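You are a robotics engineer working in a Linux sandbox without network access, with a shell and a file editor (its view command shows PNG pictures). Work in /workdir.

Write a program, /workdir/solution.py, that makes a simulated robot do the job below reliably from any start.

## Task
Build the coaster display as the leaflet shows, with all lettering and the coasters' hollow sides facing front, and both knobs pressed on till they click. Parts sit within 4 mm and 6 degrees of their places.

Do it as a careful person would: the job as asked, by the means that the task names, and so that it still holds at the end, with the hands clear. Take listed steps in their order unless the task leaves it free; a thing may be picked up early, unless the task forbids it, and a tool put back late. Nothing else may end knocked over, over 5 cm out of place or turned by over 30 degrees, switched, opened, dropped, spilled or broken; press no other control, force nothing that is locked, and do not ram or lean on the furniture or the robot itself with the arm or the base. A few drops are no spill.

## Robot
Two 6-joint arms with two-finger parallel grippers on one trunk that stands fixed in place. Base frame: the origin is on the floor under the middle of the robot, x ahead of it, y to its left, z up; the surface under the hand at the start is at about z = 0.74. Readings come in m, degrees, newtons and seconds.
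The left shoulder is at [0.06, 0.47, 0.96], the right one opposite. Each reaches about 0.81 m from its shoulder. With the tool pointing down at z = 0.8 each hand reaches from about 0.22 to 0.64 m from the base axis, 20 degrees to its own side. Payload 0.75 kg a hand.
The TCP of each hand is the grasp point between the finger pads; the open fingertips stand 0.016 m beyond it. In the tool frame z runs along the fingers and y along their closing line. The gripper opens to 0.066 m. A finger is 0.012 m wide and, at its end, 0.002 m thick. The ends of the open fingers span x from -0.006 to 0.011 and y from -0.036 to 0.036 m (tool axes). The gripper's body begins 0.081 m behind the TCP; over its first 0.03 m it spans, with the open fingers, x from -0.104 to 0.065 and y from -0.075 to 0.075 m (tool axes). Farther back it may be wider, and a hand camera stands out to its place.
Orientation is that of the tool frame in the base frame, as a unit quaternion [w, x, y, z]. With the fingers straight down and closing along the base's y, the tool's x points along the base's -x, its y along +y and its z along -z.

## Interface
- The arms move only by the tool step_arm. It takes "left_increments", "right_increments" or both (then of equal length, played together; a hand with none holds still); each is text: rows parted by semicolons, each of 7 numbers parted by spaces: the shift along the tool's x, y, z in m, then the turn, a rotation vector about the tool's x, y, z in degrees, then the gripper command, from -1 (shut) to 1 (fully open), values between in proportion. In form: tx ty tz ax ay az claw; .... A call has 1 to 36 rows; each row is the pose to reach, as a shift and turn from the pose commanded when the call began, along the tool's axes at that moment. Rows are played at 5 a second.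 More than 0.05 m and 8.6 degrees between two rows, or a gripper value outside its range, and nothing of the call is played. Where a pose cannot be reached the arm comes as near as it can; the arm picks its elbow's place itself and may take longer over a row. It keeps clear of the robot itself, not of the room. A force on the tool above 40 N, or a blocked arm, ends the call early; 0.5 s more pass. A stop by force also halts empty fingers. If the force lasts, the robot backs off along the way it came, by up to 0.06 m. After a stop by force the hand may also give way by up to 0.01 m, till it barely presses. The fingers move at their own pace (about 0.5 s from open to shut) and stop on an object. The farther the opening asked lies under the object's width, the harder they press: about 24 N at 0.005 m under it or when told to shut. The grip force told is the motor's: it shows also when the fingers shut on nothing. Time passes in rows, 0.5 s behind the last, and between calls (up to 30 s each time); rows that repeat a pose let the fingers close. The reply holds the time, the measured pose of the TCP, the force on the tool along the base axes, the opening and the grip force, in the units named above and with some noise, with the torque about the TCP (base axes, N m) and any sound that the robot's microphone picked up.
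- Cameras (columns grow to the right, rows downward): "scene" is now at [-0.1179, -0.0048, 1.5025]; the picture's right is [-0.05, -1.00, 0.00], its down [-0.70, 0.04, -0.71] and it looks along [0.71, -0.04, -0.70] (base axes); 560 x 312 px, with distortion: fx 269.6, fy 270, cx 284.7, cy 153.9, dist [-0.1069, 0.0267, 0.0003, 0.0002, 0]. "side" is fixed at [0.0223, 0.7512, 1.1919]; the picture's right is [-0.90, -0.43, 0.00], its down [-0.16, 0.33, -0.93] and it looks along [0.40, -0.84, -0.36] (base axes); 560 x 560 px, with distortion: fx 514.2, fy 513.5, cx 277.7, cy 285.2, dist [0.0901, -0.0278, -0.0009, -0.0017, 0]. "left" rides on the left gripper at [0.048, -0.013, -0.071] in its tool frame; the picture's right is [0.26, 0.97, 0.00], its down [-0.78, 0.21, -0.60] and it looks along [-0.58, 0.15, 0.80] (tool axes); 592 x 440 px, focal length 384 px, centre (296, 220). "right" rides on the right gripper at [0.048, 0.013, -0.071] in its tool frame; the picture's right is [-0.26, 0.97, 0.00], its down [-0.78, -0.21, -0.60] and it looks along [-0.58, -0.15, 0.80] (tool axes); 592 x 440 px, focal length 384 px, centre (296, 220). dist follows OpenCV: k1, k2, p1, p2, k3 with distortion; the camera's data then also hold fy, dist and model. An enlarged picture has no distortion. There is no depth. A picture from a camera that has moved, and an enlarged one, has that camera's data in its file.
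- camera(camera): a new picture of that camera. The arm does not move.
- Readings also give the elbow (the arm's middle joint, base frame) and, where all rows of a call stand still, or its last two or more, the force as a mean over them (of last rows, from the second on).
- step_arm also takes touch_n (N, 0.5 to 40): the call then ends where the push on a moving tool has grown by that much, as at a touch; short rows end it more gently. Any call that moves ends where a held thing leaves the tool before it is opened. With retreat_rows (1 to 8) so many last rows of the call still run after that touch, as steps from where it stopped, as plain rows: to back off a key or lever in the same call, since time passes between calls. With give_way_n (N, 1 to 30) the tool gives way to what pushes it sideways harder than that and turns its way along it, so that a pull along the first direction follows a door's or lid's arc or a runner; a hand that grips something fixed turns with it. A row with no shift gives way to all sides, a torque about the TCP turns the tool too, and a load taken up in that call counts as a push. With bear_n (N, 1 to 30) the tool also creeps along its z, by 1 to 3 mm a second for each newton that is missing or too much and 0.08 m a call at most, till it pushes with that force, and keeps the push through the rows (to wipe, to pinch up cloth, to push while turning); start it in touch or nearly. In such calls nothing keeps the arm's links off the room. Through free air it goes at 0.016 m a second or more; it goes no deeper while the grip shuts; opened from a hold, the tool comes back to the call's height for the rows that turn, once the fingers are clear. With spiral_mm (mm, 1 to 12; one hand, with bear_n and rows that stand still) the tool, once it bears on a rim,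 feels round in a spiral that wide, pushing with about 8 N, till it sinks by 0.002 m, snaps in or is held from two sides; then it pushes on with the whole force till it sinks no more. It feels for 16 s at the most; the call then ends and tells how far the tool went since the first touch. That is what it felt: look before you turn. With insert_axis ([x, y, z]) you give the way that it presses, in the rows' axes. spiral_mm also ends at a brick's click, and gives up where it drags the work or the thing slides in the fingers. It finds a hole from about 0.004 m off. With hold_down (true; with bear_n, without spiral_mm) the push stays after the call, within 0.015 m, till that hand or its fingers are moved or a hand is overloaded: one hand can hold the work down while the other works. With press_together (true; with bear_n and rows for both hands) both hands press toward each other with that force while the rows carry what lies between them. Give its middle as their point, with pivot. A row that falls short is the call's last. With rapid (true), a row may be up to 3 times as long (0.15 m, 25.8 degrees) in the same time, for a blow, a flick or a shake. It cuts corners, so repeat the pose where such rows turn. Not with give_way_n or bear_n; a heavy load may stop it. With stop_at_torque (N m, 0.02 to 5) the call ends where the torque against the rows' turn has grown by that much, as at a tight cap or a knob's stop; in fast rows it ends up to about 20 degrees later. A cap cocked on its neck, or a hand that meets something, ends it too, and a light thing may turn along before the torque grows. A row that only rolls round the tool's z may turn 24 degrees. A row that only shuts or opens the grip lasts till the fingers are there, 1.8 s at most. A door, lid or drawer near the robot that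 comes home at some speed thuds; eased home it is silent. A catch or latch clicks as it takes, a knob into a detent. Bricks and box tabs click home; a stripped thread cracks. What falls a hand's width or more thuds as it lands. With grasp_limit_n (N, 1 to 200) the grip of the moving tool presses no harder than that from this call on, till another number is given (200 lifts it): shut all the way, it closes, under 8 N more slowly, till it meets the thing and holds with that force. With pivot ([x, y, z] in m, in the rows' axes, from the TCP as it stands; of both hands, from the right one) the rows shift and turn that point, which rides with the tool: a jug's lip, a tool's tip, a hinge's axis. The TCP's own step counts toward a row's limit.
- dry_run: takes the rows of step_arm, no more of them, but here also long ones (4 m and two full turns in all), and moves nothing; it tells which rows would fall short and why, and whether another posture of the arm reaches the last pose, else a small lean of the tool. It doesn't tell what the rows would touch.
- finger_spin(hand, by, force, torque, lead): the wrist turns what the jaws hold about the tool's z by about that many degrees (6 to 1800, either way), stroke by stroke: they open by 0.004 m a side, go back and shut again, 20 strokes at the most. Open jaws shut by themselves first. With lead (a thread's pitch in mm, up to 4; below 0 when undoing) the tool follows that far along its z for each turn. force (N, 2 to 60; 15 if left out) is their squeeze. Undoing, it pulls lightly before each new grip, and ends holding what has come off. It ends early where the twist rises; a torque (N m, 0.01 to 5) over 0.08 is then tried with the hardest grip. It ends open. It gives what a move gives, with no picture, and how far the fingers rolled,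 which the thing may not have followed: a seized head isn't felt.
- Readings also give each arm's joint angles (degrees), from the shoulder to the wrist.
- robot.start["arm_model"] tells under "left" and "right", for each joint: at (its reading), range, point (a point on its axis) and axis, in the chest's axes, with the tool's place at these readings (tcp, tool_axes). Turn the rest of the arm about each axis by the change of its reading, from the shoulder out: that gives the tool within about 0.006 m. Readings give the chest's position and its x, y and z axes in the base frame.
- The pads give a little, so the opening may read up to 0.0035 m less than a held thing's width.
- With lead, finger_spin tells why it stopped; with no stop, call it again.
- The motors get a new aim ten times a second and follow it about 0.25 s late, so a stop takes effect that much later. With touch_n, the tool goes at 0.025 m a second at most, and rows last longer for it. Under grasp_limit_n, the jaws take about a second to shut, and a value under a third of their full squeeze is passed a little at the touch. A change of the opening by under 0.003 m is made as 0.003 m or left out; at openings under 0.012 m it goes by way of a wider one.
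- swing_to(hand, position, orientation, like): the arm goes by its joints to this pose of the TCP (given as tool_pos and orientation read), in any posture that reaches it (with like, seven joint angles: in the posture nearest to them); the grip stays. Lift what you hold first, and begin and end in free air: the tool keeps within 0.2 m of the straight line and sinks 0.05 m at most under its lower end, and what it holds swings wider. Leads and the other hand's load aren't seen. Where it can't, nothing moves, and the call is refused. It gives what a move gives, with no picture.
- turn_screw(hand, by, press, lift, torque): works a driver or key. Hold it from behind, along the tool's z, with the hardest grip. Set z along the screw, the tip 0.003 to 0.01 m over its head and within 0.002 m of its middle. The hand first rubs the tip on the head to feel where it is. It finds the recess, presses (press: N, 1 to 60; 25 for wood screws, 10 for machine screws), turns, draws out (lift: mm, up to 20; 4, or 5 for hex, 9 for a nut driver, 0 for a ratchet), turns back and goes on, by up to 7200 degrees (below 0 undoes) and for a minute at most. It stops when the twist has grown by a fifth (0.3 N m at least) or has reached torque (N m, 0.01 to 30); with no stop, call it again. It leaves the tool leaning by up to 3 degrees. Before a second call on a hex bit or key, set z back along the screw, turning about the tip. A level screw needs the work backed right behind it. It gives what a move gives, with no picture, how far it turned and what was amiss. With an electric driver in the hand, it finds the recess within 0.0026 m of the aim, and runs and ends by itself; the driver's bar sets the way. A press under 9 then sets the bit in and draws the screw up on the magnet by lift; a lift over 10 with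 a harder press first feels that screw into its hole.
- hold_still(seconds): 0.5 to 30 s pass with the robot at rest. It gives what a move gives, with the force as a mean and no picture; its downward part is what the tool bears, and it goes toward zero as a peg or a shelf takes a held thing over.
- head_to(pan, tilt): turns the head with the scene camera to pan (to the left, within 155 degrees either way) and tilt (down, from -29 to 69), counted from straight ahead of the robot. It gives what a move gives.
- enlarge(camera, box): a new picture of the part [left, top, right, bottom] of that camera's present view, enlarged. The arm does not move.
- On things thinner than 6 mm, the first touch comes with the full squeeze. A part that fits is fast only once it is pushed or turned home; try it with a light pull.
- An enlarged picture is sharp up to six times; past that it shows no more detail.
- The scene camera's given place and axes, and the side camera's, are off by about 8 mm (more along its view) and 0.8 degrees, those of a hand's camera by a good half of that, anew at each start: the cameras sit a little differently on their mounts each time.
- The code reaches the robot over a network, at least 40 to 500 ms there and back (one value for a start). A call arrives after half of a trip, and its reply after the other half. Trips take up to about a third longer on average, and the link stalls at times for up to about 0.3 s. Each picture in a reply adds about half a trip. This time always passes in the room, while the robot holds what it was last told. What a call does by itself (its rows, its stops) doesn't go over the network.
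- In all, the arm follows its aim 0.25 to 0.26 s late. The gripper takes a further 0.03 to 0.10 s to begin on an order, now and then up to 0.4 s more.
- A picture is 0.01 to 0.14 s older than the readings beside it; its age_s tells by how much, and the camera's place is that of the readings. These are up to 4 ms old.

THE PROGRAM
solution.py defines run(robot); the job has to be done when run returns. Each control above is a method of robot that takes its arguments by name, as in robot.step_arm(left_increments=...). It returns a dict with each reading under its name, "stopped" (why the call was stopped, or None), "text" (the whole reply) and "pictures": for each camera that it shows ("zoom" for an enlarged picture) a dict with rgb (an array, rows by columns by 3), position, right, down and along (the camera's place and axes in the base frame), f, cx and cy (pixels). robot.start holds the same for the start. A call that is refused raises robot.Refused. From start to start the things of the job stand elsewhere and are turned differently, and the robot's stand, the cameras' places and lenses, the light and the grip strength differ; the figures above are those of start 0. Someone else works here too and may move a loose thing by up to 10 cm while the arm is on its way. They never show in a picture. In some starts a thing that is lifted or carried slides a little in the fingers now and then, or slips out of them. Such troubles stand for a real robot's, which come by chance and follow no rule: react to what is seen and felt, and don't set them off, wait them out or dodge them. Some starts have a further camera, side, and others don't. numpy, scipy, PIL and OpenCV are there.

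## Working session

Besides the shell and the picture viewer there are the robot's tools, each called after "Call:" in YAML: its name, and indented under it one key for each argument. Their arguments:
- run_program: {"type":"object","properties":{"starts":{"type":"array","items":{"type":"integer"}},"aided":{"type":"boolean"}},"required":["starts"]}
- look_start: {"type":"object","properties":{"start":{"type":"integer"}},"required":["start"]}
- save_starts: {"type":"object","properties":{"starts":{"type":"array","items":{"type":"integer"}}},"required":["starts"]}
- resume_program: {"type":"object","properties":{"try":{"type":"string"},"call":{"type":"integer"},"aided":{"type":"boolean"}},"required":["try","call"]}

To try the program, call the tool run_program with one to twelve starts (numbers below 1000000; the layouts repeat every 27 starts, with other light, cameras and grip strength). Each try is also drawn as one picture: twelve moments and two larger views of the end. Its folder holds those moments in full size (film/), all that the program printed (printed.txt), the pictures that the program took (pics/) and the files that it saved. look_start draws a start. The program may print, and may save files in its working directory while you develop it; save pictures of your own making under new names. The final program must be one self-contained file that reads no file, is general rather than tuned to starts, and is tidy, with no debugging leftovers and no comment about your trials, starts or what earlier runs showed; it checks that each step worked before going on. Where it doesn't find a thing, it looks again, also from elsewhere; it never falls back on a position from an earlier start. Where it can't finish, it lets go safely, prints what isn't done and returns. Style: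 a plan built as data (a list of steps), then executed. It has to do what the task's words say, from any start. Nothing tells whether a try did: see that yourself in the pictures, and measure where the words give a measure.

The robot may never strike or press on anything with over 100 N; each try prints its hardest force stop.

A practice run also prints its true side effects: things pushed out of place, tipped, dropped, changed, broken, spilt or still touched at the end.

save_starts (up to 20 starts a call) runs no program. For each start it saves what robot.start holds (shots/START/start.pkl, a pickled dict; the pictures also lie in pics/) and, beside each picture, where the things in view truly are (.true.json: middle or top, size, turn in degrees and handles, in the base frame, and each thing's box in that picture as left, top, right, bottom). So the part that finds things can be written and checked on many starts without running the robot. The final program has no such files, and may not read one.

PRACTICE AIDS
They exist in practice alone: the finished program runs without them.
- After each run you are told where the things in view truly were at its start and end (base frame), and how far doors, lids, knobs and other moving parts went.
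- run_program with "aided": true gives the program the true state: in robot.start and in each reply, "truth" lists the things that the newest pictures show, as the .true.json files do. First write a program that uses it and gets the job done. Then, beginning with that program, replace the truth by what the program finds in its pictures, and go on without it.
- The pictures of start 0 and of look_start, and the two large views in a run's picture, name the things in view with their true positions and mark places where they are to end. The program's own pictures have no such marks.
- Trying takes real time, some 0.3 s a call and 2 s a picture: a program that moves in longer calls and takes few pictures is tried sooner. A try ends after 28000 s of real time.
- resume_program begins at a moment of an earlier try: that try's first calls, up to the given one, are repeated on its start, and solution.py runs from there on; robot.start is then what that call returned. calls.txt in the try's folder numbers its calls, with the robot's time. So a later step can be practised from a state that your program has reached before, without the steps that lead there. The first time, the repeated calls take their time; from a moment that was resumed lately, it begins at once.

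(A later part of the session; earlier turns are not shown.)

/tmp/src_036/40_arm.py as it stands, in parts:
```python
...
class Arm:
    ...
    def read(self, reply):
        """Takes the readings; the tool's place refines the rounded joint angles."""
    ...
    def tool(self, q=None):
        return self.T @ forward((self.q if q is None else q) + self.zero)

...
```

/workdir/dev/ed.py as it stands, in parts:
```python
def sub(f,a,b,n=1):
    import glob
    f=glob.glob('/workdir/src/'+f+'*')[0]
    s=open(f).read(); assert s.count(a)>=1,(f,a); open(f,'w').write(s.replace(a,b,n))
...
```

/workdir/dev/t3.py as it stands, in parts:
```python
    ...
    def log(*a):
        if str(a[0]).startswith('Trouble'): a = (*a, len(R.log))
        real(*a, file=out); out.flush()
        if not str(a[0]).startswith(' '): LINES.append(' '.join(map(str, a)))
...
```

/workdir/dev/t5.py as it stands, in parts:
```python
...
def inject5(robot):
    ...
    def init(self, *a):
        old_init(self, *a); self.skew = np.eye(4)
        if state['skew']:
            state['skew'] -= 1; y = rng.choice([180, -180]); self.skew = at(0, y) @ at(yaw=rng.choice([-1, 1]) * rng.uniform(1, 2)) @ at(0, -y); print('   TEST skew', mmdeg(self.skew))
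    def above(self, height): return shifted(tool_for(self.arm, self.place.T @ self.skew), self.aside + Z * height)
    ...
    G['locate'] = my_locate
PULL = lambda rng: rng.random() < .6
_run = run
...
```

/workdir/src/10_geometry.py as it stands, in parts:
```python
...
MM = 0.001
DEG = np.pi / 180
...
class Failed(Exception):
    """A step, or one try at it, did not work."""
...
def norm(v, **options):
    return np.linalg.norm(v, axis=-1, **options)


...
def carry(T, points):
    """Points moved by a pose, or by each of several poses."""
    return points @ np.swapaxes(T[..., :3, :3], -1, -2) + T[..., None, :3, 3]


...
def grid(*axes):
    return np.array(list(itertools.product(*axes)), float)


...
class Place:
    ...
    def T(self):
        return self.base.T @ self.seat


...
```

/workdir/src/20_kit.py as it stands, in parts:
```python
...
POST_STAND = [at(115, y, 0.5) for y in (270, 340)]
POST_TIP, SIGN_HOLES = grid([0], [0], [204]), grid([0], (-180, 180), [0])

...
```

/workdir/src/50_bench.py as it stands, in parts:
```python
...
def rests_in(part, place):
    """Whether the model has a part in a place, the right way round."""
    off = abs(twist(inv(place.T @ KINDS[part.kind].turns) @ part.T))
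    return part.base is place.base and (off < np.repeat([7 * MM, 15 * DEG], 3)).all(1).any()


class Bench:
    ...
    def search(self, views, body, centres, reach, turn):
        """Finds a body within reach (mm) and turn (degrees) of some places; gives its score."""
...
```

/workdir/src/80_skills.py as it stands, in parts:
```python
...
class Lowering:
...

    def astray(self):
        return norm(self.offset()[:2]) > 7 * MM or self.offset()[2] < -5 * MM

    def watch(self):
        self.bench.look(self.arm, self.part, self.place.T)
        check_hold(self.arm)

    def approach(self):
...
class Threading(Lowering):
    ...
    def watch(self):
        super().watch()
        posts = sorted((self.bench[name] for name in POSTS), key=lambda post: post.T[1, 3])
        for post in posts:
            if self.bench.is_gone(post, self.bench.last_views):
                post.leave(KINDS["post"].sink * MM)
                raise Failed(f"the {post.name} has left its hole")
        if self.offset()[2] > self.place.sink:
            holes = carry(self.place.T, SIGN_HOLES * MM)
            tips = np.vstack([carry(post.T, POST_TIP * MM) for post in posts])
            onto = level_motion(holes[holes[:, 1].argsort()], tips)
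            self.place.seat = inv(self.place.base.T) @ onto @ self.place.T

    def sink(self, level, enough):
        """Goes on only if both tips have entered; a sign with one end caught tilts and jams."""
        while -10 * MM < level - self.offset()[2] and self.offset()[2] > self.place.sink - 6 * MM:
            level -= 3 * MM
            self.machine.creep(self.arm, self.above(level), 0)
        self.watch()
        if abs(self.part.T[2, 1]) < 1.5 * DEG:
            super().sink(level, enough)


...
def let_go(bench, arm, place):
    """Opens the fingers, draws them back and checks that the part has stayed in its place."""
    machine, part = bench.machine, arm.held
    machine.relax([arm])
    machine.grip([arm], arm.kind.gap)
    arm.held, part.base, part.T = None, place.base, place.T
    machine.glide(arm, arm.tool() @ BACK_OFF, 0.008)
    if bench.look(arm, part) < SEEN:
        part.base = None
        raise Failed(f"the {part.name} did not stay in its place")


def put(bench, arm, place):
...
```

View /workdir/runs/038_start1002/film.png

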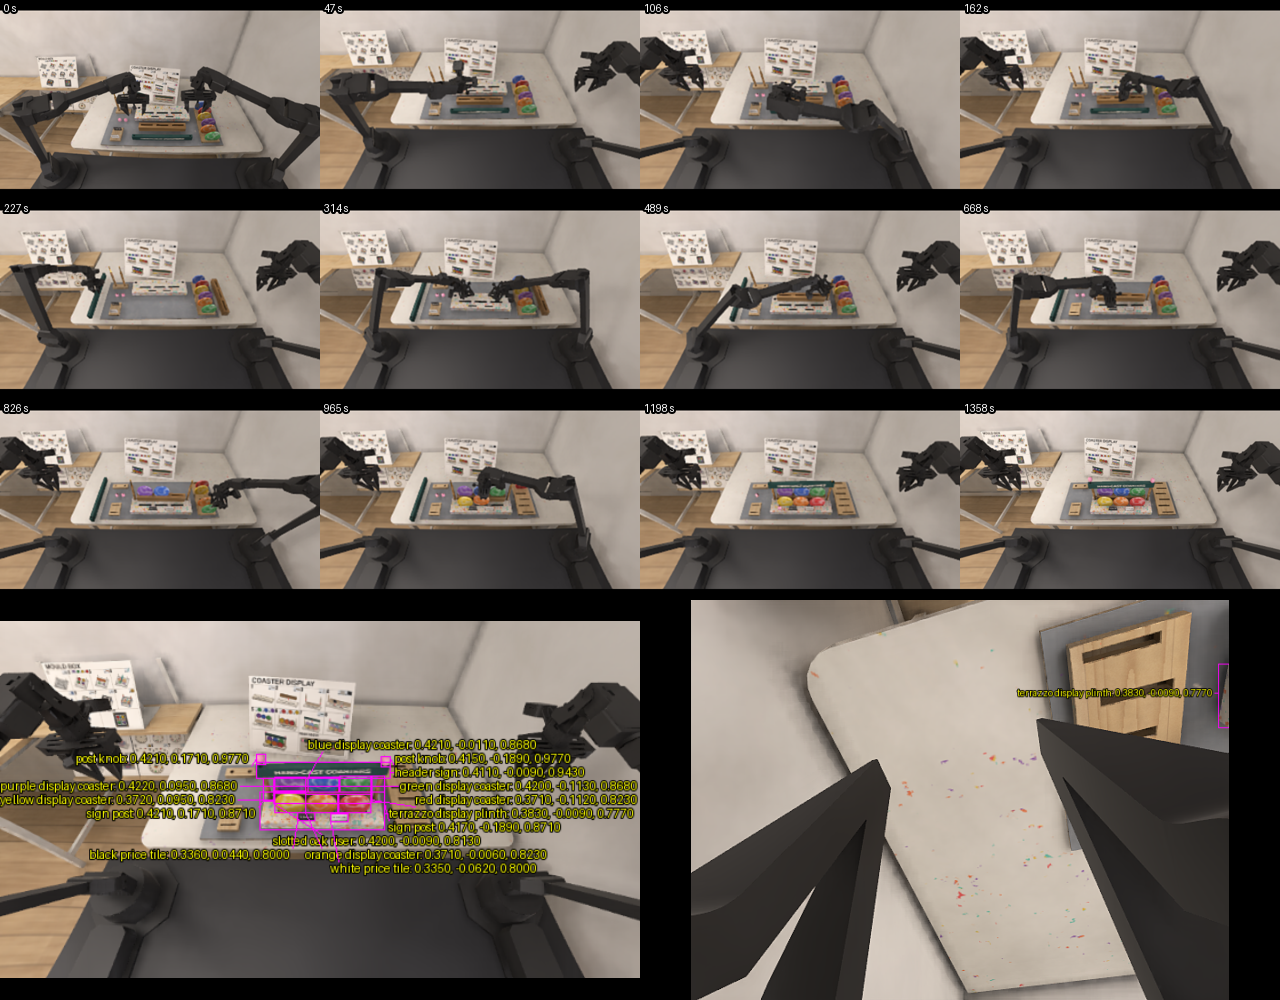

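```bash
cd /workdir; n=$(grep -n "TEST skew" runs/038_start1002/log.txt | head -1 | cut -d: -f1); sed -n "$((n-3)),$((n+75))p" runs/038_start1002/log.txt | cut -c1-170; cat dev/debug.py | head -120
```

```text
   look 80 sign 1.00 part [ 0.14 -0.27  0.    0.    0.    0.03] arm [0.54 0.16 0.52]
   look 81 sign 1.00 part [ 0.37 -0.22  0.16  0.09  0.3   0.07] arm [ 0.45 -0.33  0.05]
 > put sign on plinth t=1068 call 759
   TEST skew [4.93 0.07 0.   0.   0.   1.57]
   look 82 sign 0.98 part [ 0.02 -0.36 -1.34  0.09 -0.25  0.37] arm [ 0.24 -0.5   0.14]
      creep 765 z 984.3 off [-0.1  -1.8  -3.69] rot [0.01 0.49 0.11] F [ 4.2 -3.5  0.6]
      creep 766 z 982.3 off [-0.13 -1.85 -2.68] rot [-0.01  0.43  0.03] F [ 2.1 -3.2  0. ]
   look 83 sign 0.97 part [ 0.64 -0.39  0.35  0.13  0.02  0.22] arm [ 0.73 -0.21  1.44]
      creep 769 z 975.8 off [-0.63 -1.6  -6.12] rot [0.14 0.69 0.19] F [ 4.5 -3.7  0.2]
      creep 770 z 974.3 off [-0.38 -0.81 -4.66] rot [0.34 0.61 0.27] F [ 4.1 -4.8  0. ]
      creep 771 z 970.5 off [ 0.22 -1.7  -5.42] rot [0.01 0.52 0.37] F [ 4.4 -4.5  0.8]
      creep 772 z 968.6 off [ 0.15 -1.82 -4.32] rot [-0.1   0.38  0.19] F [ 4.4 -4.6  0.2]
      creep 773 z 966.7 off [-0.95 -1.18 -3.29] rot [ 0.15  0.34 -0.28] F [-1.   0.6 -1.7]
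   look 84 sign 0.99 part [ 0.7  -1.06 -0.77 -2.27  0.01  0.03] arm [ 0.66 -0.1  -1.82]
   look 85 sign 0.99 part [ 0.37  0.35 -0.31  0.03  0.14  0.01] arm [ 0.3   0.37 -0.76]
   TEST skew [-6.   -0.1   0.    0.    0.    1.91]
   look 86 sign 0.99 part [-0.05 -1.06  0.88 -0.54  0.3   0.86] arm [ 0.25 -0.93  1.23]
      creep 785 z 993.7 off [-0.23  0.79  5.63] rot [-0.35 -0.27  0.02] F [ 3.9 -3.7  0.1]
      creep 786 z 989.9 off [-0.07  0.37  4.85] rot [-0.43 -0.36 -0.11] F [ 4.  -4.3 -0.4]
      creep 787 z 987.8 off [0.15 0.46 5.72] rot [-0.44 -0.36  0.08] F [ 0.8 -1.6 -0.6]
      creep 788 z 984.7 off [-0.23  0.33  5.71] rot [-0.31 -0.39  0.18] F [ 2.7 -2.7 -0.2]
      creep 789 z 980.8 off [-0.36 -0.06  4.73] rot [-0.45 -0.45  0.01] F [ 1.3 -1.1 -1.2]
   look 87 sign 0.99 part [ 0.69 -0.04 -0.35 -0.3  -0.19 -0.34] arm [ 0.67  0.08 -0.04]
      creep 792 z 978.9 off [-1.12  2.11  5.89] rot [-0.29 -0.18  0.28] F [-2.3  3.3 -2.9]
      creep 793 z 976.7 off [-0.53  1.56  6.7 ] rot [-0.24 -0.31  0.1 ] F [-0.5  1.1 -1. ]
      creep 794 z 975.5 off [0.19 0.05 8.49] rot [-0.51 -0.61 -0.24] F [-0.3  1.  -0.9]
      creep 795 z 973.6 off [ 0.37 -0.01  9.59] rot [-0.49 -0.6  -0.12] F [-0.2 -0.7  0.4]
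      creep 796 z 969.1 off [0.39 0.65 8.11] rot [-0.33 -0.45 -0.05] F [-1.2  0.4 -1.5]
      creep 797 z 966.1 off [ 0.84 -0.07  8.09] rot [-0.52 -0.61 -0.05] F [-0.1  1.3 -0.6]
   look 88 sign 0.99 part [ 0.44 -0.41  0.03 -0.12 -0.27 -0.24] arm [0.39 0.03 0.42]
      creep 800 z 963.5 off [1.15 0.22 8.51] rot [-0.52 -0.72  0.22] F [ 1.9 -1.  -0.2]
      creep 801 z 957.5 off [ 0.79 -0.34  9.49] rot [-0.38 -0.54 -0.11] F [ 1.4 -1.  -0.2]
      creep 802 z 949.7 off [ 0.32 -0.58  8.73] rot [-0.55 -0.61 -0.2 ] F [ 0.6 -0.8 -0.2]
      creep 803 z 942.0 off [-0.02 -0.11  8.01] rot [-0.63 -0.54  0.06] F [ 0.2 -1.2  0.7]
      creep 804 z 934.3 off [ 1.58 -1.43  7.32] rot [-0.52 -0.75 -0.18] F [ 1.3 -0.1  0.1]
      creep 805 z 928.6 off [ 1.01 -0.61  8.63] rot [-0.4  -0.57  0.02] F [ 0.3 -1.1  0.5]
      creep 806 z 925.7 off [ 1.2  -0.79  8.74] rot [-0.41 -0.54  0.13] F [ 0.3 -1.7 -0.1]
      creep 807 z 923.8 off [ 0.82 -0.58  9.84] rot [-0.36 -0.54 -0.02] F [-0.9  0.4  1.6]
      creep 808 z 923.0 off [ 1.79 -1.76 12.04] rot [-0.64 -0.71  0.06] F [0.3 0.2 1.8]
      creep 809 z 922.8 off [ 2.09 -3.54 14.86] rot [-1.19 -0.79  0.18] F [ 1.8 -1.9  6.5]
   look 89 sign 0.97 part [ 0.74  0.73  0.08  1.11 -0.1  -0.21] arm [ 0.52  0.68 -0.6 ]
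 > let_go sign off [-5.21 -1.15 -0.05] t=1129 call 811
   look 90 sign 0.97 part [-8.37 -0.41 -0.08 -0.   -0.    2.03] arm [ 0.48 -1.53 -0.67]
 > take knob 1 left 5.5 t=1134 call 817
   look 91 knob 1 1.00 part [0.4  0.27 0.   0.   0.   0.02] arm [0.15 0.03 0.16]
   look 92 knob 1 0.91 part [-0.57  0.79  0.38  0.04 -0.06  0.17] arm [ 0.38 -0.04 -0.39]
 > put knob 1 on plinth t=1158 call 835
   look 93 knob 1 0.52 part [ 0.33  0.02 -1.16 -0.05  0.02  0.06] arm [-0.17  0.31 -0.67]
   look 94 knob 1 0.53 part [-0.35 -0.72 -0.35  0.1  -0.26  0.01] arm [ 0.97  0.05 -0.17]
   look 95 knob 1 0.49 part [-0.48 -0.4   0.25  0.03 -0.17  0.03] arm [ 0.67 -0.3   0.01]
 > let_go knob 1 off [ 0.9  -1.61 -0.02] t=1184 call 852
   look 96 knob 1 0.83 part [-0.65  0.9  -0.01 -0.   -0.    0.01] arm [ 0.3  -0.48  0.6 ]
 > take knob 1 right 2.8 t=1190 call 857
   look 97 knob 1 0.85 part [-0.18 -0.34  0.02  0.   -0.    0.22] arm [ 0.13 -0.57  0.28]
   look 98 knob 1 1.00 part [1.6  0.9  1.16 0.12 0.05 0.35] arm [-0.6  -0.82  0.44]
 > put knob 1 on post 1 t=1221 call 876
   look 99 knob 1 0.89 part [ 1.49  0.51 -0.62  0.08 -0.1   0.04] arm [-1.36 -1.22  0.01]
   look 100 knob 1 0.93 part [0.88 0.35 0.24 0.16 0.08 0.  ] arm [-0.81 -0.57  0.35]
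   look 101 knob 1 0.90 part [ 0.66  0.21  0.27  0.09 -0.01  0.01] arm [-0.49 -0.28  0.38]
 > let_go knob 1 off [ 0.81  0.74 -0.35] t=1252 call 899
   look 102 knob 1 0.84 part [1.07 1.75 0.   0.   0.01 0.04] arm [-0.82 -1.07  0.49]
 > take knob 2 left 1.0 t=1259 call 905
   look 103 knob 2 0.97 part [ 1.27  0.    0.   -0.    0.   -0.06] arm [ 0.6  -0.09  0.29]
   look 104 knob 2 0.97 part [-0.2  -0.56 -0.3  -0.    0.01  0.27] arm [ 0.56 -0.32 -0.23]
 > put knob 2 on post 2 t=1284 call 924
   look 105 knob 2 0.98 part [ 0.83  0.08  0.16 -0.1   0.06 -0.34] arm [-0.85  0.06 -0.17]
   look 106 knob 2 0.90 part [-1.78 -0.3  -0.22  0.11 -0.38 -0.08] arm [ 1.96 -0.27 -0.52]
   look 107 knob 2 0.98 part [-0.16  0.07 -0.26 -0.19  0.09  0.13] arm [ 0.1  -0.23 -0.32]
 > let_go knob 2 off [-0.05 -0.04  0.84] t=1314 call 946
   look 108 knob 2 1.00 part [ 0.94 -0.82 -0.   -0.    0.    0.21] arm [ 0.73 -0.48 -2.1 ]
Trouble: the sign is not in its place. 955
Trouble: the sign is not in its place. 969
Trouble: the sign is not in its place. 983
Trouble: the sign is not in its place. 997
UNDONE inspect ()
 cpu 111.01049557099999


# ======================= development hooks =======================
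import pickle, time, os
np.set_printoptions(precision=2, suppress=True, linewidth=170)
def overlay(view, bodies, scene, sc=2):
    im = (np.clip((view.rgb / view.white)[..., ::-1], 0, 1.25) * 204).astype('u1')
    im = cv2.resize(im, None, fx=sc, fy=sc, interpolation=cv2.INTER_CUBIC)
    for line in outlines([view], bodies, scene, 4):
        off, w = line.edges(3)
        for u, o, k in zip(line.pixels(line.body.T), off, w):
            col = (255, 255, 0) if k > .2 and abs(o) < 1.3 else (255, 0, 255)
            cv2.circle(im, tuple(np.round(((u + .5) * sc - .5) * 8).astype(int)), 6, col, -1, cv2.LINE_AA, 3)
    return im
def sheet(name, ims, cols=3):
    H = max(i.shape[0] for i in ims); W = max(i.shape[1] for i in ims)
    ims = [cv2.copyMakeBorder(i, 0, H - i.shape[0], 0, W - i.shape[1], 0) for i in ims]
    ims += [ims[0] * 0] * (-len(ims) % cols)
    cv2.imwrite(name, np.vstack([np.hstack(ims[i:i + cols]) for i in range(0, len(ims), cols)]), [cv2.IMWRITE_JPEG_QUALITY, 88] if name.endswith('jpg') else [])
def mmdeg(T): return twist(T) / np.repeat([MM, DEG], 3)
KEYS = {'tile': 'price tile', 'coaster': 'display coaster', 'plinth': 'plinth', 'riser': 'riser', 'sign': 'header', 'board': 'board', 'post': 'sign post', 'knob': 'knob'}
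def truth_error(bench, truth, names=None):
    tb = [t for t in truth if 'board' in t['name']]
    if not tb: return 'no board'
    tb = tb[0]; B = pose([*tb['centre'][:2], .749], Z * np.radians(tb['yaw'] + 90)); out = []
    for n, b in bench.things.items():
        if names and n not in names: continue
        key = key_of(b)
        mine = carry(inv(bench['board'].T), b.middle[None])[0]
        c = [carry(inv(B), np.array([t['centre']]))[0] for t in truth if key in t['name']]
        if c and n != 'board':
            e = min((mine - x for x in c), key=norm) / MM
            out.append('%s(%.0f %.0f %.0f)' % (n.replace(' ', '')[:6], *e))
    return ' '.join(out)
class Recorder:
    def __init__(s, robot): s.r = robot; s.start = robot.start; s.Refused = robot.Refused; s.log = []; s.truth = robot.start.get('truth'); s.t = 0; s.file = open('rec.pkl', 'wb'); pickle.dump(robot.start, s.file)
    def __getattr__(s, name):
        def f(**k):
            r = getattr(s.r, name)(**k); s.log.append(name); pickle.dump((name, k, r), s.file)
            s.t = r.get('t', s.t)
            if r.get('truth'): s.truth = r['truth']
            return r
        return f
    def save(s): s.file.close()
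LOOKS = []; STATES = []
def trace():
    old_fit, old_look = fit, Bench.look
    last = {}
    def f(views, *a, **k):
        last['v'] = views; return old_fit(views, *a, **k)
    globals()['fit'] = f
    def look(self, arm, part, *a, **k):
        self.scene(); before = part.T.copy(); A = arm.T.copy(); tool = arm.tool()
        R = self.machine.robot
        STATES.append((pickle.dumps(state_of(self)), R.i if hasattr(type(R), 'is_replay') else len(R.log), arm.side, part.name, a, k))
        r = old_look(self, arm, part, *a, **k)
        n = len(LOOKS)
        print('   look', n, part.name, '%.2f' % r, 'part', mmdeg(inv(before) @ part.T), 'arm', (arm.tool() - tool)[:3, 3] / MM)
        ims = [overlay(v, self.things.values(), self.scene(), 1) for v in last['v']]
        ims = [cv2.resize(i, None, fx=330 / i.shape[0], fy=330 / i.shape[0], interpolation=cv2.INTER_AREA) for i in ims]
        im = np.hstack(ims); cv2.putText(im, '%d %s %.2f' % (n, part.name, r), (4, 16), 0, .55, (0, 255, 0), 2)
        LOOKS.append(cv2.imencode('.jpg', im, [cv2.IMWRITE_JPEG_QUALITY, 92])[1])
        return r
    Bench.look = look
def dump(b):
    pickle.dump(LOOKS, open('looks.pkl', 'wb')); pickle.dump(STATES, open('states.pkl', 'wb'))
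    pickle.dump(state_of(b), open('state.pkl', 'wb'))
def state_of(b):
    return dict(table=b.table.T if b.table else np.eye(4), head=b.head, white=b.white, things=[(x.name, x.kind, x.T, x.base and x.base.name) for x in b.things.values()],
                arms=[{**{k: v for k, v in vars(a).items() if k != 'kind'}, 'held': a.held and a.held.name} for a in b.arms])
def restore(b, st):
    b.head, b.white, b.table = st['head'], st['white'], Body(SURROUNDINGS, st['table'])
    for n, k, T, base in st['things']:
        b.add(n, k, coaster_shape(n.split()[0]) if k == 'coaster' else tile_shape(n.split()[0]) if k == 'tile' else globals()[k.upper()], T)
    for n, k, T, base in st['things']: b[n].base = b.things.get(base)
    for a, d in zip(b.arms, st['arms']): vars(a).update(d); a.held = a.held and b[a.held]; a.kind = a.held and KINDS[a.held.kind]
def key_of(b): return (b.name.split()[0] + ' ' if b.kind in ('tile', 'coaster') else '') + KEYS[b.kind]
def hooks(R):
    G = globals()
    def wrap(name, text):
        old = G[name]
        def f(*a, **k):
            print(' >', name, text(*a, **k), 't=%.0f' % R.t, 'call', len(R.log)); return old(*a, **k)
        G[name] = f
    wrap('take', lambda b, p, w: '%s %s %.1f' % (p.name, w.arm and w.arm.side, w.cost))
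    wrap('put', lambda b, a, p: '%s on %s' % (a.held.name, p.base.name))
    wrap('let_go', lambda b, a, p: '%s off %s' % (a.held.name, (a.tool() @ a.in_hand - p.T)[:3, 3] / MM))
    wrap('slide_plinth', lambda b, g, lifted=False: '%s %s' % ((g - b['plinth'].T)[:3, 3] / MM, lifted))
    wrap('hunt', lambda b, p: p.name)
    wrap('calibrate', lambda b: '')
    old_send = Machine.send
    def send(self, rows):
        try: old_send(self, rows)
        finally:
            behind = max(abs(a.aim - a.q).max() for a in rows) / DEG
            if behind > 8: print('   behind %.1f' % behind)
    Machine.send = send
    old_follow = Bench.follow
    def follow(self, body, views=None):
        T = body.T; r = old_follow(self, body, views)
        if r: print('   follow', body.name, mmdeg(inv(T) @ body.T))
        return r
    Bench.follow = follow
_hooks = hooks
def hooks(R):
    _hooks(R)
    old_creep, old_push = Machine.creep, Machine.push
    def tell(tag, arm, T):
        if arm.held and arm.held.name == 'sign':
            e = twist(arm.tool() @ arm.in_hand @ inv(T @ arm.in_hand)); off = (arm.tool() @ arm.in_hand - T @ arm.in_hand)[:3, 3]
            print('     ', tag, len(R.log), 'z %.1f' % ((arm.tool() @ arm.in_hand)[2, 3] / MM), 'off', off / MM, 'rot', e[3:] / DEG, 'F', arm.force)
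    def creep(self, arm, T, *a): old_creep(self, arm, T, *a); tell('creep', arm, T)
    def push(self, arm, T, *a): old_push(self, arm, T, *a); tell('push', arm, T)
    Machine.creep, Machine.push = creep, push
```

```bash
cd /workdir; cat > /tmp/lg.py <<'E'
import glob,re,numpy as np,collections
D=collections.defaultdict(list)
for f in sorted(glob.glob('/workdir/runs/0[23]*/log.txt')):
    if f.split('/')[3][:3]<'025': continue
    L=open(f).read().split('\n')
    for i,l in enumerate(L):
        m=re.match(r' > let_go (.*) off',l)
        if m:
            nx=[x for x in L[i+1:i+4] if x.startswith('   look')]
            if not nx: continue
            v=np.array(re.search(r'part \[(.*?)\]',nx[0]).group(1).split(),float)
            put=[x for x in L[:i] if x.startswith(' > put')][-1].split(' on ')[1].split()[0]
            k=[w for w in ('coaster','tile','post','knob','sign','riser') if w in m.group(1)][0]
            D[k,put].append((abs(v[:3]).max(),f.split('/')[3],v))
for k,v in D.items():
    v.sort(key=lambda x:-x[0]); print(k,len(v),[(a,b) for a,b,c in v[:4]])
E
python /tmp/lg.py | cut -c1-260; for r in 70 74 176 1004; do grep -A60 "TEST skew" runs/038_start$r/log.txt | grep -E "TEST skew|look.*sign|let_go sign" | cut -c1-90 | head -14; echo; done
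```

```text
('riser', 't=210') 1 [(np.float64(1.44), '033_start163')]
('sign', 't=277') 1 [(np.float64(1.17), '033_start163')]
('riser', 'plinth') 15 [(np.float64(0.78), '038_start176'), (np.float64(0.76), '038_start188'), (np.float64(0.54), '038_start1002'), (np.float64(0.46), '033_start176')]
('post', 'plinth') 35 [(np.float64(0.89), '033_start176'), (np.float64(0.83), '033_start163'), (np.float64(0.65), '033_start188'), (np.float64(0.59), '038_start176')]
('tile', 'plinth') 32 [(np.float64(0.76), '033_start188'), (np.float64(0.75), '038_start70'), (np.float64(0.62), '033_start171'), (np.float64(0.62), '033_start176')]
('coaster', 'plinth') 91 [(np.float64(3.1), '033_start171'), (np.float64(3.09), '038_start1004'), (np.float64(3.02), '033_start181'), (np.float64(3.02), '038_start70')]
('sign', 'plinth') 14 [(np.float64(8.37), '038_start1002'), (np.float64(1.41), '033_start176'), (np.float64(0.9), '033_start174'), (np.float64(0.71), '033_start181')]
('knob', 'plinth') 9 [(np.float64(1.33), '038_start70'), (np.float64(1.18), '038_start1004'), (np.float64(1.15), '033_start163'), (np.float64(1.12), '037_start1002')]
('knob', 'post') 28 [(np.float64(3.57), '033_start176'), (np.float64(3.07), '038_start1004'), (np.float64(2.87), '038_start70'), (np.float64(2.68), '033_start163')]
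('riser', 't=204') 2 [(np.float64(2.17), '033_start168'), (np.float64(1.65), '033_start185')]
('sign', 't=267') 1 [(np.float64(0.45), '033_start168')]
('riser', 't=206') 1 [(np.float64(0.73), '033_start171')]
('sign', 't=270') 1 [(np.float64(1.16), '033_start171')]
('riser', 't=228') 1 [(np.float64(1.16), '033_start174')]
('sign', 't=300') 1 [(np.float64(1.04), '033_start174')]
('riser', 't=199') 1 [(np.float64(0.94), '033_start176')]
('sign', 't=258') 2 [(np.float64(0.92), '033_start176'), (np.float64(0.56), '037_start1002')]
('knob', 'sign') 3 [(np.float64(1.57), '033_start188'), (np.float64(1.47), '033_start176'), (np.float64(0.52), '038_start176')]
('riser', 't=203') 1 [(np.float64(1.03), '033_start181')]
('sign', 't=266') 2 [(np.float64(1.01), '033_start181'), (np.float64(0.66), '033_start185')]
('riser', 't=193') 1 [(np.float64(0.78), '033_start188')]
('sign', 't=250') 1 [(np.float64(1.03), '033_start188')]
('riser', 't=200') 1 [(np.float64(1.53), '037_start1002')]
('riser', 't=163') 2 [(np.float64(3.45), '038_start70'), (np.float64(0.77), '038_start1002')]
('sign', 't=219') 1 [(np.float64(0.64), '038_start1002')]
('riser', 't=177') 1 [(np.float64(0.41), '038_start1004')]
('sign', 't=233') 1 [(np.float64(1.12), '038_start1004')]
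('sign', 't=1137') 1 [(np.float64(1.67), '038_start1004')]
('riser', 't=174') 2 [(np.float64(2.68), '038_start176'), (np.float64(1.64), '038_start188')]
('sign', 't=230') 1 [(np.float64(1.64), '038_start176')]
('sign', 't=1189') 1 [(np.float64(1.89), '038_start176')]
('sign', 't=227') 1 [(np.float64(1.72), '038_start188')]
('sign', 't=217') 1 [(np.float64(0.33), '038_start70')]
('riser', 't=191') 1 [(np.float64(2.18), '038_start74')]
('sign', 't=256') 1 [(np.float64(0.99), '038_start74')]
('sign', 't=1270') 1 [(np.float64(1.69), '038_start74')]
   TEST skew [-4.44 -0.05  0.    0.    0.    1.41]
   look 88 sign 0.98 part [-0.86 -0.35  0.02  0.25  0.05 -0.12] arm [-0.95  0.99 -0.5 ]
   look 89 sign 0.97 part [ 0.01  0.6   0.01 -0.01  0.11 -0.03] arm [ 0.05  0.41 -0.26]
   look 90 sign 0.98 part [-0.01  1.87 -0.44  2.98  0.06  0.3 ] arm [0.07 0.32 0.34]
   look 91 sign 0.98 part [-0.02 -0.09 -0.02  0.03  0.    0.03] arm [-0.01 -0.03  0.03]
   TEST skew [-3.45 -0.03  0.    0.    0.    1.1 ]
   look 92 sign 0.99 part [-1.13  0.43 -0.45  0.06 -0.    0.04] arm [-1.19  0.78 -0.7 ]
   look 93 sign 0.98 part [-0.31  0.67  0.06 -0.14  0.07 -0.08] arm [-0.27  0.27 -0.12]
   look 94 sign 0.97 part [-0.17  0.98  0.09  0.79  0.08  0.07] arm [-0.12  1.04  0.59]
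   look 95 sign 0.95 part [-0.41  0.43  0.11 -0.59  0.2  -0.12] arm [-0.3   0.4  -0.25]
 > let_go sign off [-0.56  0.6   0.26] t=1139 call 817
   look 96 sign 0.98 part [ 0.14 -0.05 -0.01  0.   -0.    0.18] arm [-0.19  0.67  0.88]

   TEST skew [ 5.74 -0.09  0.    0.    0.   -1.83]
   look 84 sign 0.99 part [-0.33  0.24 -0.28  0.15 -0.04 -0.04] arm [-0.31  1.3  -0.06]
   look 85 sign 0.97 part [ 0.79  0.69  0.04 -0.26  0.07  0.08] arm [-0.43  0.8  -0.03]
   look 86 sign 0.98 part [ 0.79  0.37  0.06 -0.03  0.    0.04] arm [-0.43  0.78 -0.01]
   look 87 sign 0.98 part [ 0.61  0.6   0.47 -0.35  0.07  0.05] arm [-0.51  0.63  0.33]
 > let_go sign off [-1.78  0.38  0.17] t=1294 call 772
   look 88 sign 1.00 part [ 0.29  1.69  0.   -0.   -0.    0.2 ] arm [-0.37  0.66  0.88]
   look 95 sign 1.00 part [ 0.04  0.54  0.   -0.   -0.    0.01] arm [-0.3   0.75  0.29]
   look 96 sign 0.98 part [ 1.54  0.33  1.11 -0.08 -0.03 -0.08] arm [-0.29  1.59  1.16]
   TEST skew [4.8  0.06 0.   0.   0.   1.53]
   look 97 sign 0.98 part [ 0.3   0.13  0.    0.16 -0.12 -0.18] arm [0.18 1.13 0.09]
   look 98 sign 0.99 part [-0.68  0.82  0.65 -0.04 -0.14 -0.  ] arm [-0.94  1.34  0.19]
   look 99 sign 0.99 part [-0.22 -0.04  0.59 -1.97 -0.09  0.11] arm [-0.32  0.88  0.26]
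   look 100 sign 0.98 part [-0.17 -0.1  -0.16 -0.05  0.06  0.01] arm [-0.21  0.13 -0.53]

   TEST skew [-5.13  0.07  0.    0.    0.   -1.63]
   look 84 sign 0.90 part [-0.09 -0.29 -0.57 -0.45  0.2   0.01] arm [-0.08  0.41  0.24]
   look 85 sign 0.92 part [-0.46 -0.76 -0.04 -0.1  -0.12 -0.04] arm [0.58 0.69 0.06]
   look 86 sign 0.92 part [-0.58 -0.52  0.01  0.1  -0.04 -0.1 ] arm [ 0.62  0.53 -0.03]
   look 87 sign 0.90 part [-0.49 -0.81  0.06 -0.22 -0.03 -0.03] arm [ 0.53  0.77 -0.19]
   look 88 sign 0.99 part [ 0.46 -0.31 -0.36  0.03 -0.17 -0.28] arm [-0.21 -0.26 -0.62]
   look 89 sign 1.00 part [ 0.78  0.76 -1.51 -0.15 -0.39 -0.08] arm [ 0.22 -0.12  0.81]
   look 90 sign 1.00 part [-0.21  0.66 -0.34  0.32  0.09  0.11] arm [0.3  0.32 0.54]
 > let_go sign off [ 0.67  0.32 -2.01] t=1211 call 795
   look 91 sign 1.00 part [-1.89 -0.62 -0.    0.   -0.    0.06] arm [0.05 1.08 0.18]
   look 98 sign 1.00 part [ 0.04 -0.46 -0.    0.   -0.    0.  ] arm [0.33 0.28 0.01]
   look 99 sign 0.99 part [ 0.17  0.02  0.22  0.52 -0.25 -0.04] arm [ 0.21 -0.16 -0.13]
   TEST skew [5.04 0.07 0.   0.   0.   1.6 ]
   look 100 sign 0.92 part [-0.26 -0.62 -1.12 -0.43  0.21  0.01] arm [ 0.1   0.78 -0.18]

   TEST skew [5.31 0.08 0.   0.   0.   1.69]
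   look 84 sign 0.99 part [-0.7   0.97 -1.57  0.08 -0.09 -0.  ] arm [-0.67 -0.06 -1.28]
   look 85 sign 1.00 part [ 0.29 -0.4   0.28  0.02  0.17  0.08] arm [-0.59 -0.41  0.34]
   look 86 sign 0.98 part [ 0.28 -0.7   0.07 -0.08 -0.07  0.09] arm [-0.56 -0.26  0.14]
   look 87 sign 0.99 part [ 0.11 -0.08  0.28  0.38 -0.06  0.04] arm [-0.37 -0.11  0.29]
 > let_go sign off [-1.8   0.2  -0.04] t=1159 call 762
   look 88 sign 1.00 part [-0.34 -1.67 -0.   -0.    0.    0.  ] arm [-0.21  0.31 -0.31]
   look 95 sign 1.00 part [ 0.15  0.07 -0.   -0.    0.   -0.01] arm [ 0.77 -0.5   0.31]
   look 96 sign 0.98 part [ 0.84 -0.87  1.16  0.09  0.1   0.07] arm [-0.32 -1.03  1.36]
   TEST skew [-3.61 -0.04  0.    0.    0.    1.15]
   look 97 sign 0.96 part [ 0.16 -0.89 -4.4  -0.71 -0.03  0.11] arm [ 0.27 -0.32 -0.1 ]
   look 98 sign 0.97 part [-0.67  0.29 -0.89  0.13  0.03  0.  ] arm [-0.55  0.25 -0.34]
   look 99 sign 0.99 part [-0.94  1.05  0.39  2.52  0.11  0.03] arm [-0.94 -0.26 -0.35]
   look 100 sign 1.00 part [-0.17  0.01 -0.1   0.03  0.02  0.01] arm [-0.15  0.01 -0.11]
```

```bash
cd /workdir; python - <<'E'
exec(open('dev/ed.py').read())
sub('80',"""    def watch(self):
        super().watch()
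        posts =""","""    def astray(self):
        now, due = carry(np.array([self.arm.tool() @ self.arm.in_hand, self.place.T]), SIGN_HOLES)
        return super().astray() or norm((now - due)[:, :2]).max() > 8 * MM

    def watch(self):
        super().watch()
        posts =""")
sub('80',"carry(self.place.T, SIGN_HOLES * MM)","carry(self.place.T, SIGN_HOLES)")
sub('80',"POST_TIP * MM","POST_TIP")
sub('20',"POST_TIP, SIGN_HOLES = grid([0], [0], [204]), grid([0], (-180, 180), [0])","POST_TIP, SIGN_HOLES = grid([0], [0], [204]) * MM, grid([0], (-180, 180), [0]) * MM")
sub('80',"        if abs(self.part.T[2, 1]) < 1.5 * DEG:\n","        if abs(self.part.T[2, 1]) < 1.5 * DEG and not self.astray():\n")
sub('80',"""        part.base = None
        raise Failed(f"the {part.name} did not stay in its place")
""","""        part.base = None
    if part.base is None or place.base.kind != "post" and not rests_in(part, place):
        raise Failed(f"the {part.name} did not stay in its place")
""")
s=open('dev/t5.py').read()
s=s.replace("rng.uniform(1, 2))","rng.uniform(1.7, 2.6))").replace("rng.random() < .6","False")
open('dev/t5.py','w').write(s)
E
cat src/10_geometry.py | sed -n 1,130p; dev/build.sh debug t3 t5
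```

```text
"""Builds the coaster display with two soft arms, a head camera and two hand cameras.

The program keeps a model of the bench: each thing is a few convex solids with a
pose.  Poses are found, and kept up to date, by fitting the solids' outlines to
the pictures.  The same fit calibrates the head camera and the arms.  Grasps and
paths are chosen in the model.  PLAN, at the end of the file, lists the steps.
"""
import itertools
from contextlib import suppress
from dataclasses import dataclass, replace

import cv2
import numpy as np
from scipy.ndimage import gaussian_filter1d, map_coordinates
from scipy.optimize import least_squares
from scipy.spatial import ConvexHull
from scipy.spatial.transform import Rotation

MM = 0.001
DEG = np.pi / 180
X, Y, Z = np.eye(3)
inv = np.linalg.inv


class Failed(Exception):
    """A step, or one try at it, did not work."""


# ---------------------------------------------------------------------------
# Poses and solids
# ---------------------------------------------------------------------------

def norm(v, **options):
    return np.linalg.norm(v, axis=-1, **options)


def unit(v):
    return v / (norm(v, keepdims=True) + 1e-12)


def pose(shift=(0, 0, 0), turn=(0, 0, 0)):
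    """4x4 poses from shifts and rotation vectors, which may be arrays of them."""
    shift, turn = np.broadcast_arrays(np.array(shift, float), np.array(turn, float))
    T = np.zeros(shift.shape[:-1] + (4, 4))
    matrices = Rotation.from_rotvec(turn.reshape(-1, 3).copy()).as_matrix()
    T[..., :3, :3] = matrices.reshape(shift.shape + (3,))
    T[..., :3, 3] = shift
    T[..., 3, 3] = 1
    return T


def at(x=0.0, y=0.0, z=0.0, yaw=0.0):
    """An upright pose, from millimetres and degrees."""
    return pose(np.array([x, y, z]) * MM, Z * yaw * DEG)


def twist(T):
    """The shift and the rotation vector of poses, as six numbers each."""
    turn = Rotation.from_matrix(T[..., :3, :3].reshape(-1, 3, 3)).as_rotvec()
    return np.concatenate([T[..., :3, 3], turn.reshape(T.shape[:-2] + (3,))], -1)


def untwist(t):
    return pose(t[..., :3], t[..., 3:])


def carry(T, points):
    """Points moved by a pose, or by each of several poses."""
    return points @ np.swapaxes(T[..., :3, :3], -1, -2) + T[..., None, :3, 3]


def shifted(T, by):
    return pose(by) @ T


def between(A, B, shares):
    """Poses on the straight way from A to B."""
    return A @ untwist(np.multiply.outer(shares, twist(inv(A) @ B)))


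def heading(T):
    return np.arctan2(T[1, 0] - T[0, 1], T[0, 0] + T[1, 1])


def level_motion(before, after):
    """The level shift and turn that bring two points nearest to two others."""
    (x, y, _), (u, v, _) = after[0] - after[1], before[0] - before[1]
    turn = Z * (np.arctan2(y, x) - np.arctan2(v, u))
    return pose(after.mean(0) * [1, 1, 0], turn) @ pose(-before.mean(0) * [1, 1, 0])


def grid(*axes):
    return np.array(list(itertools.product(*axes)), float)


def random_turns(random, count):
    return Rotation.from_quat(random.normal(size=(count, 4))).as_rotvec()


def span(limit, step):
    """Values from -limit to limit, zero among them."""
    count = int(limit / step + 1e-6)
    return np.arange(-count, count + 1) * step


def block(xs, ys, zs, bevel=0.0):
    """Corners of a box with bevelled edges; all solids are given in millimetres."""
    corners = grid(xs, ys, zs)
    inward = np.sign(corners.mean(0) - corners) * bevel
    return np.unique(np.vstack([corners + inward * (1 - axis) for axis in (X, Y, Z)]), axis=0)


def ring(radius, z, x=0.0, y=0.0, sides=20):
    angle = np.arange(sides) * 2 * np.pi / sides
    radius = radius * 3 / (2 + np.cos(np.pi / sides))
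    return np.column_stack([x + radius * np.cos(angle), y + radius * np.sin(angle), 0 * angle + z])


def lathe(profile, **options):
    return np.vstack([ring(radius, z, **options) for radius, z in profile])


def patch(x, y, depth, width, z):
    corners = np.array([[-1, -1, 0], [1, -1, 0], [1, 1, 0], [-1, 1, 0]])
    return corners * [depth / 2, width / 2, 0] + [x, y, z]


class Shape:
    """Convex solids and flat marks on them, each with the name of its paint."""

2488 solution.py
```

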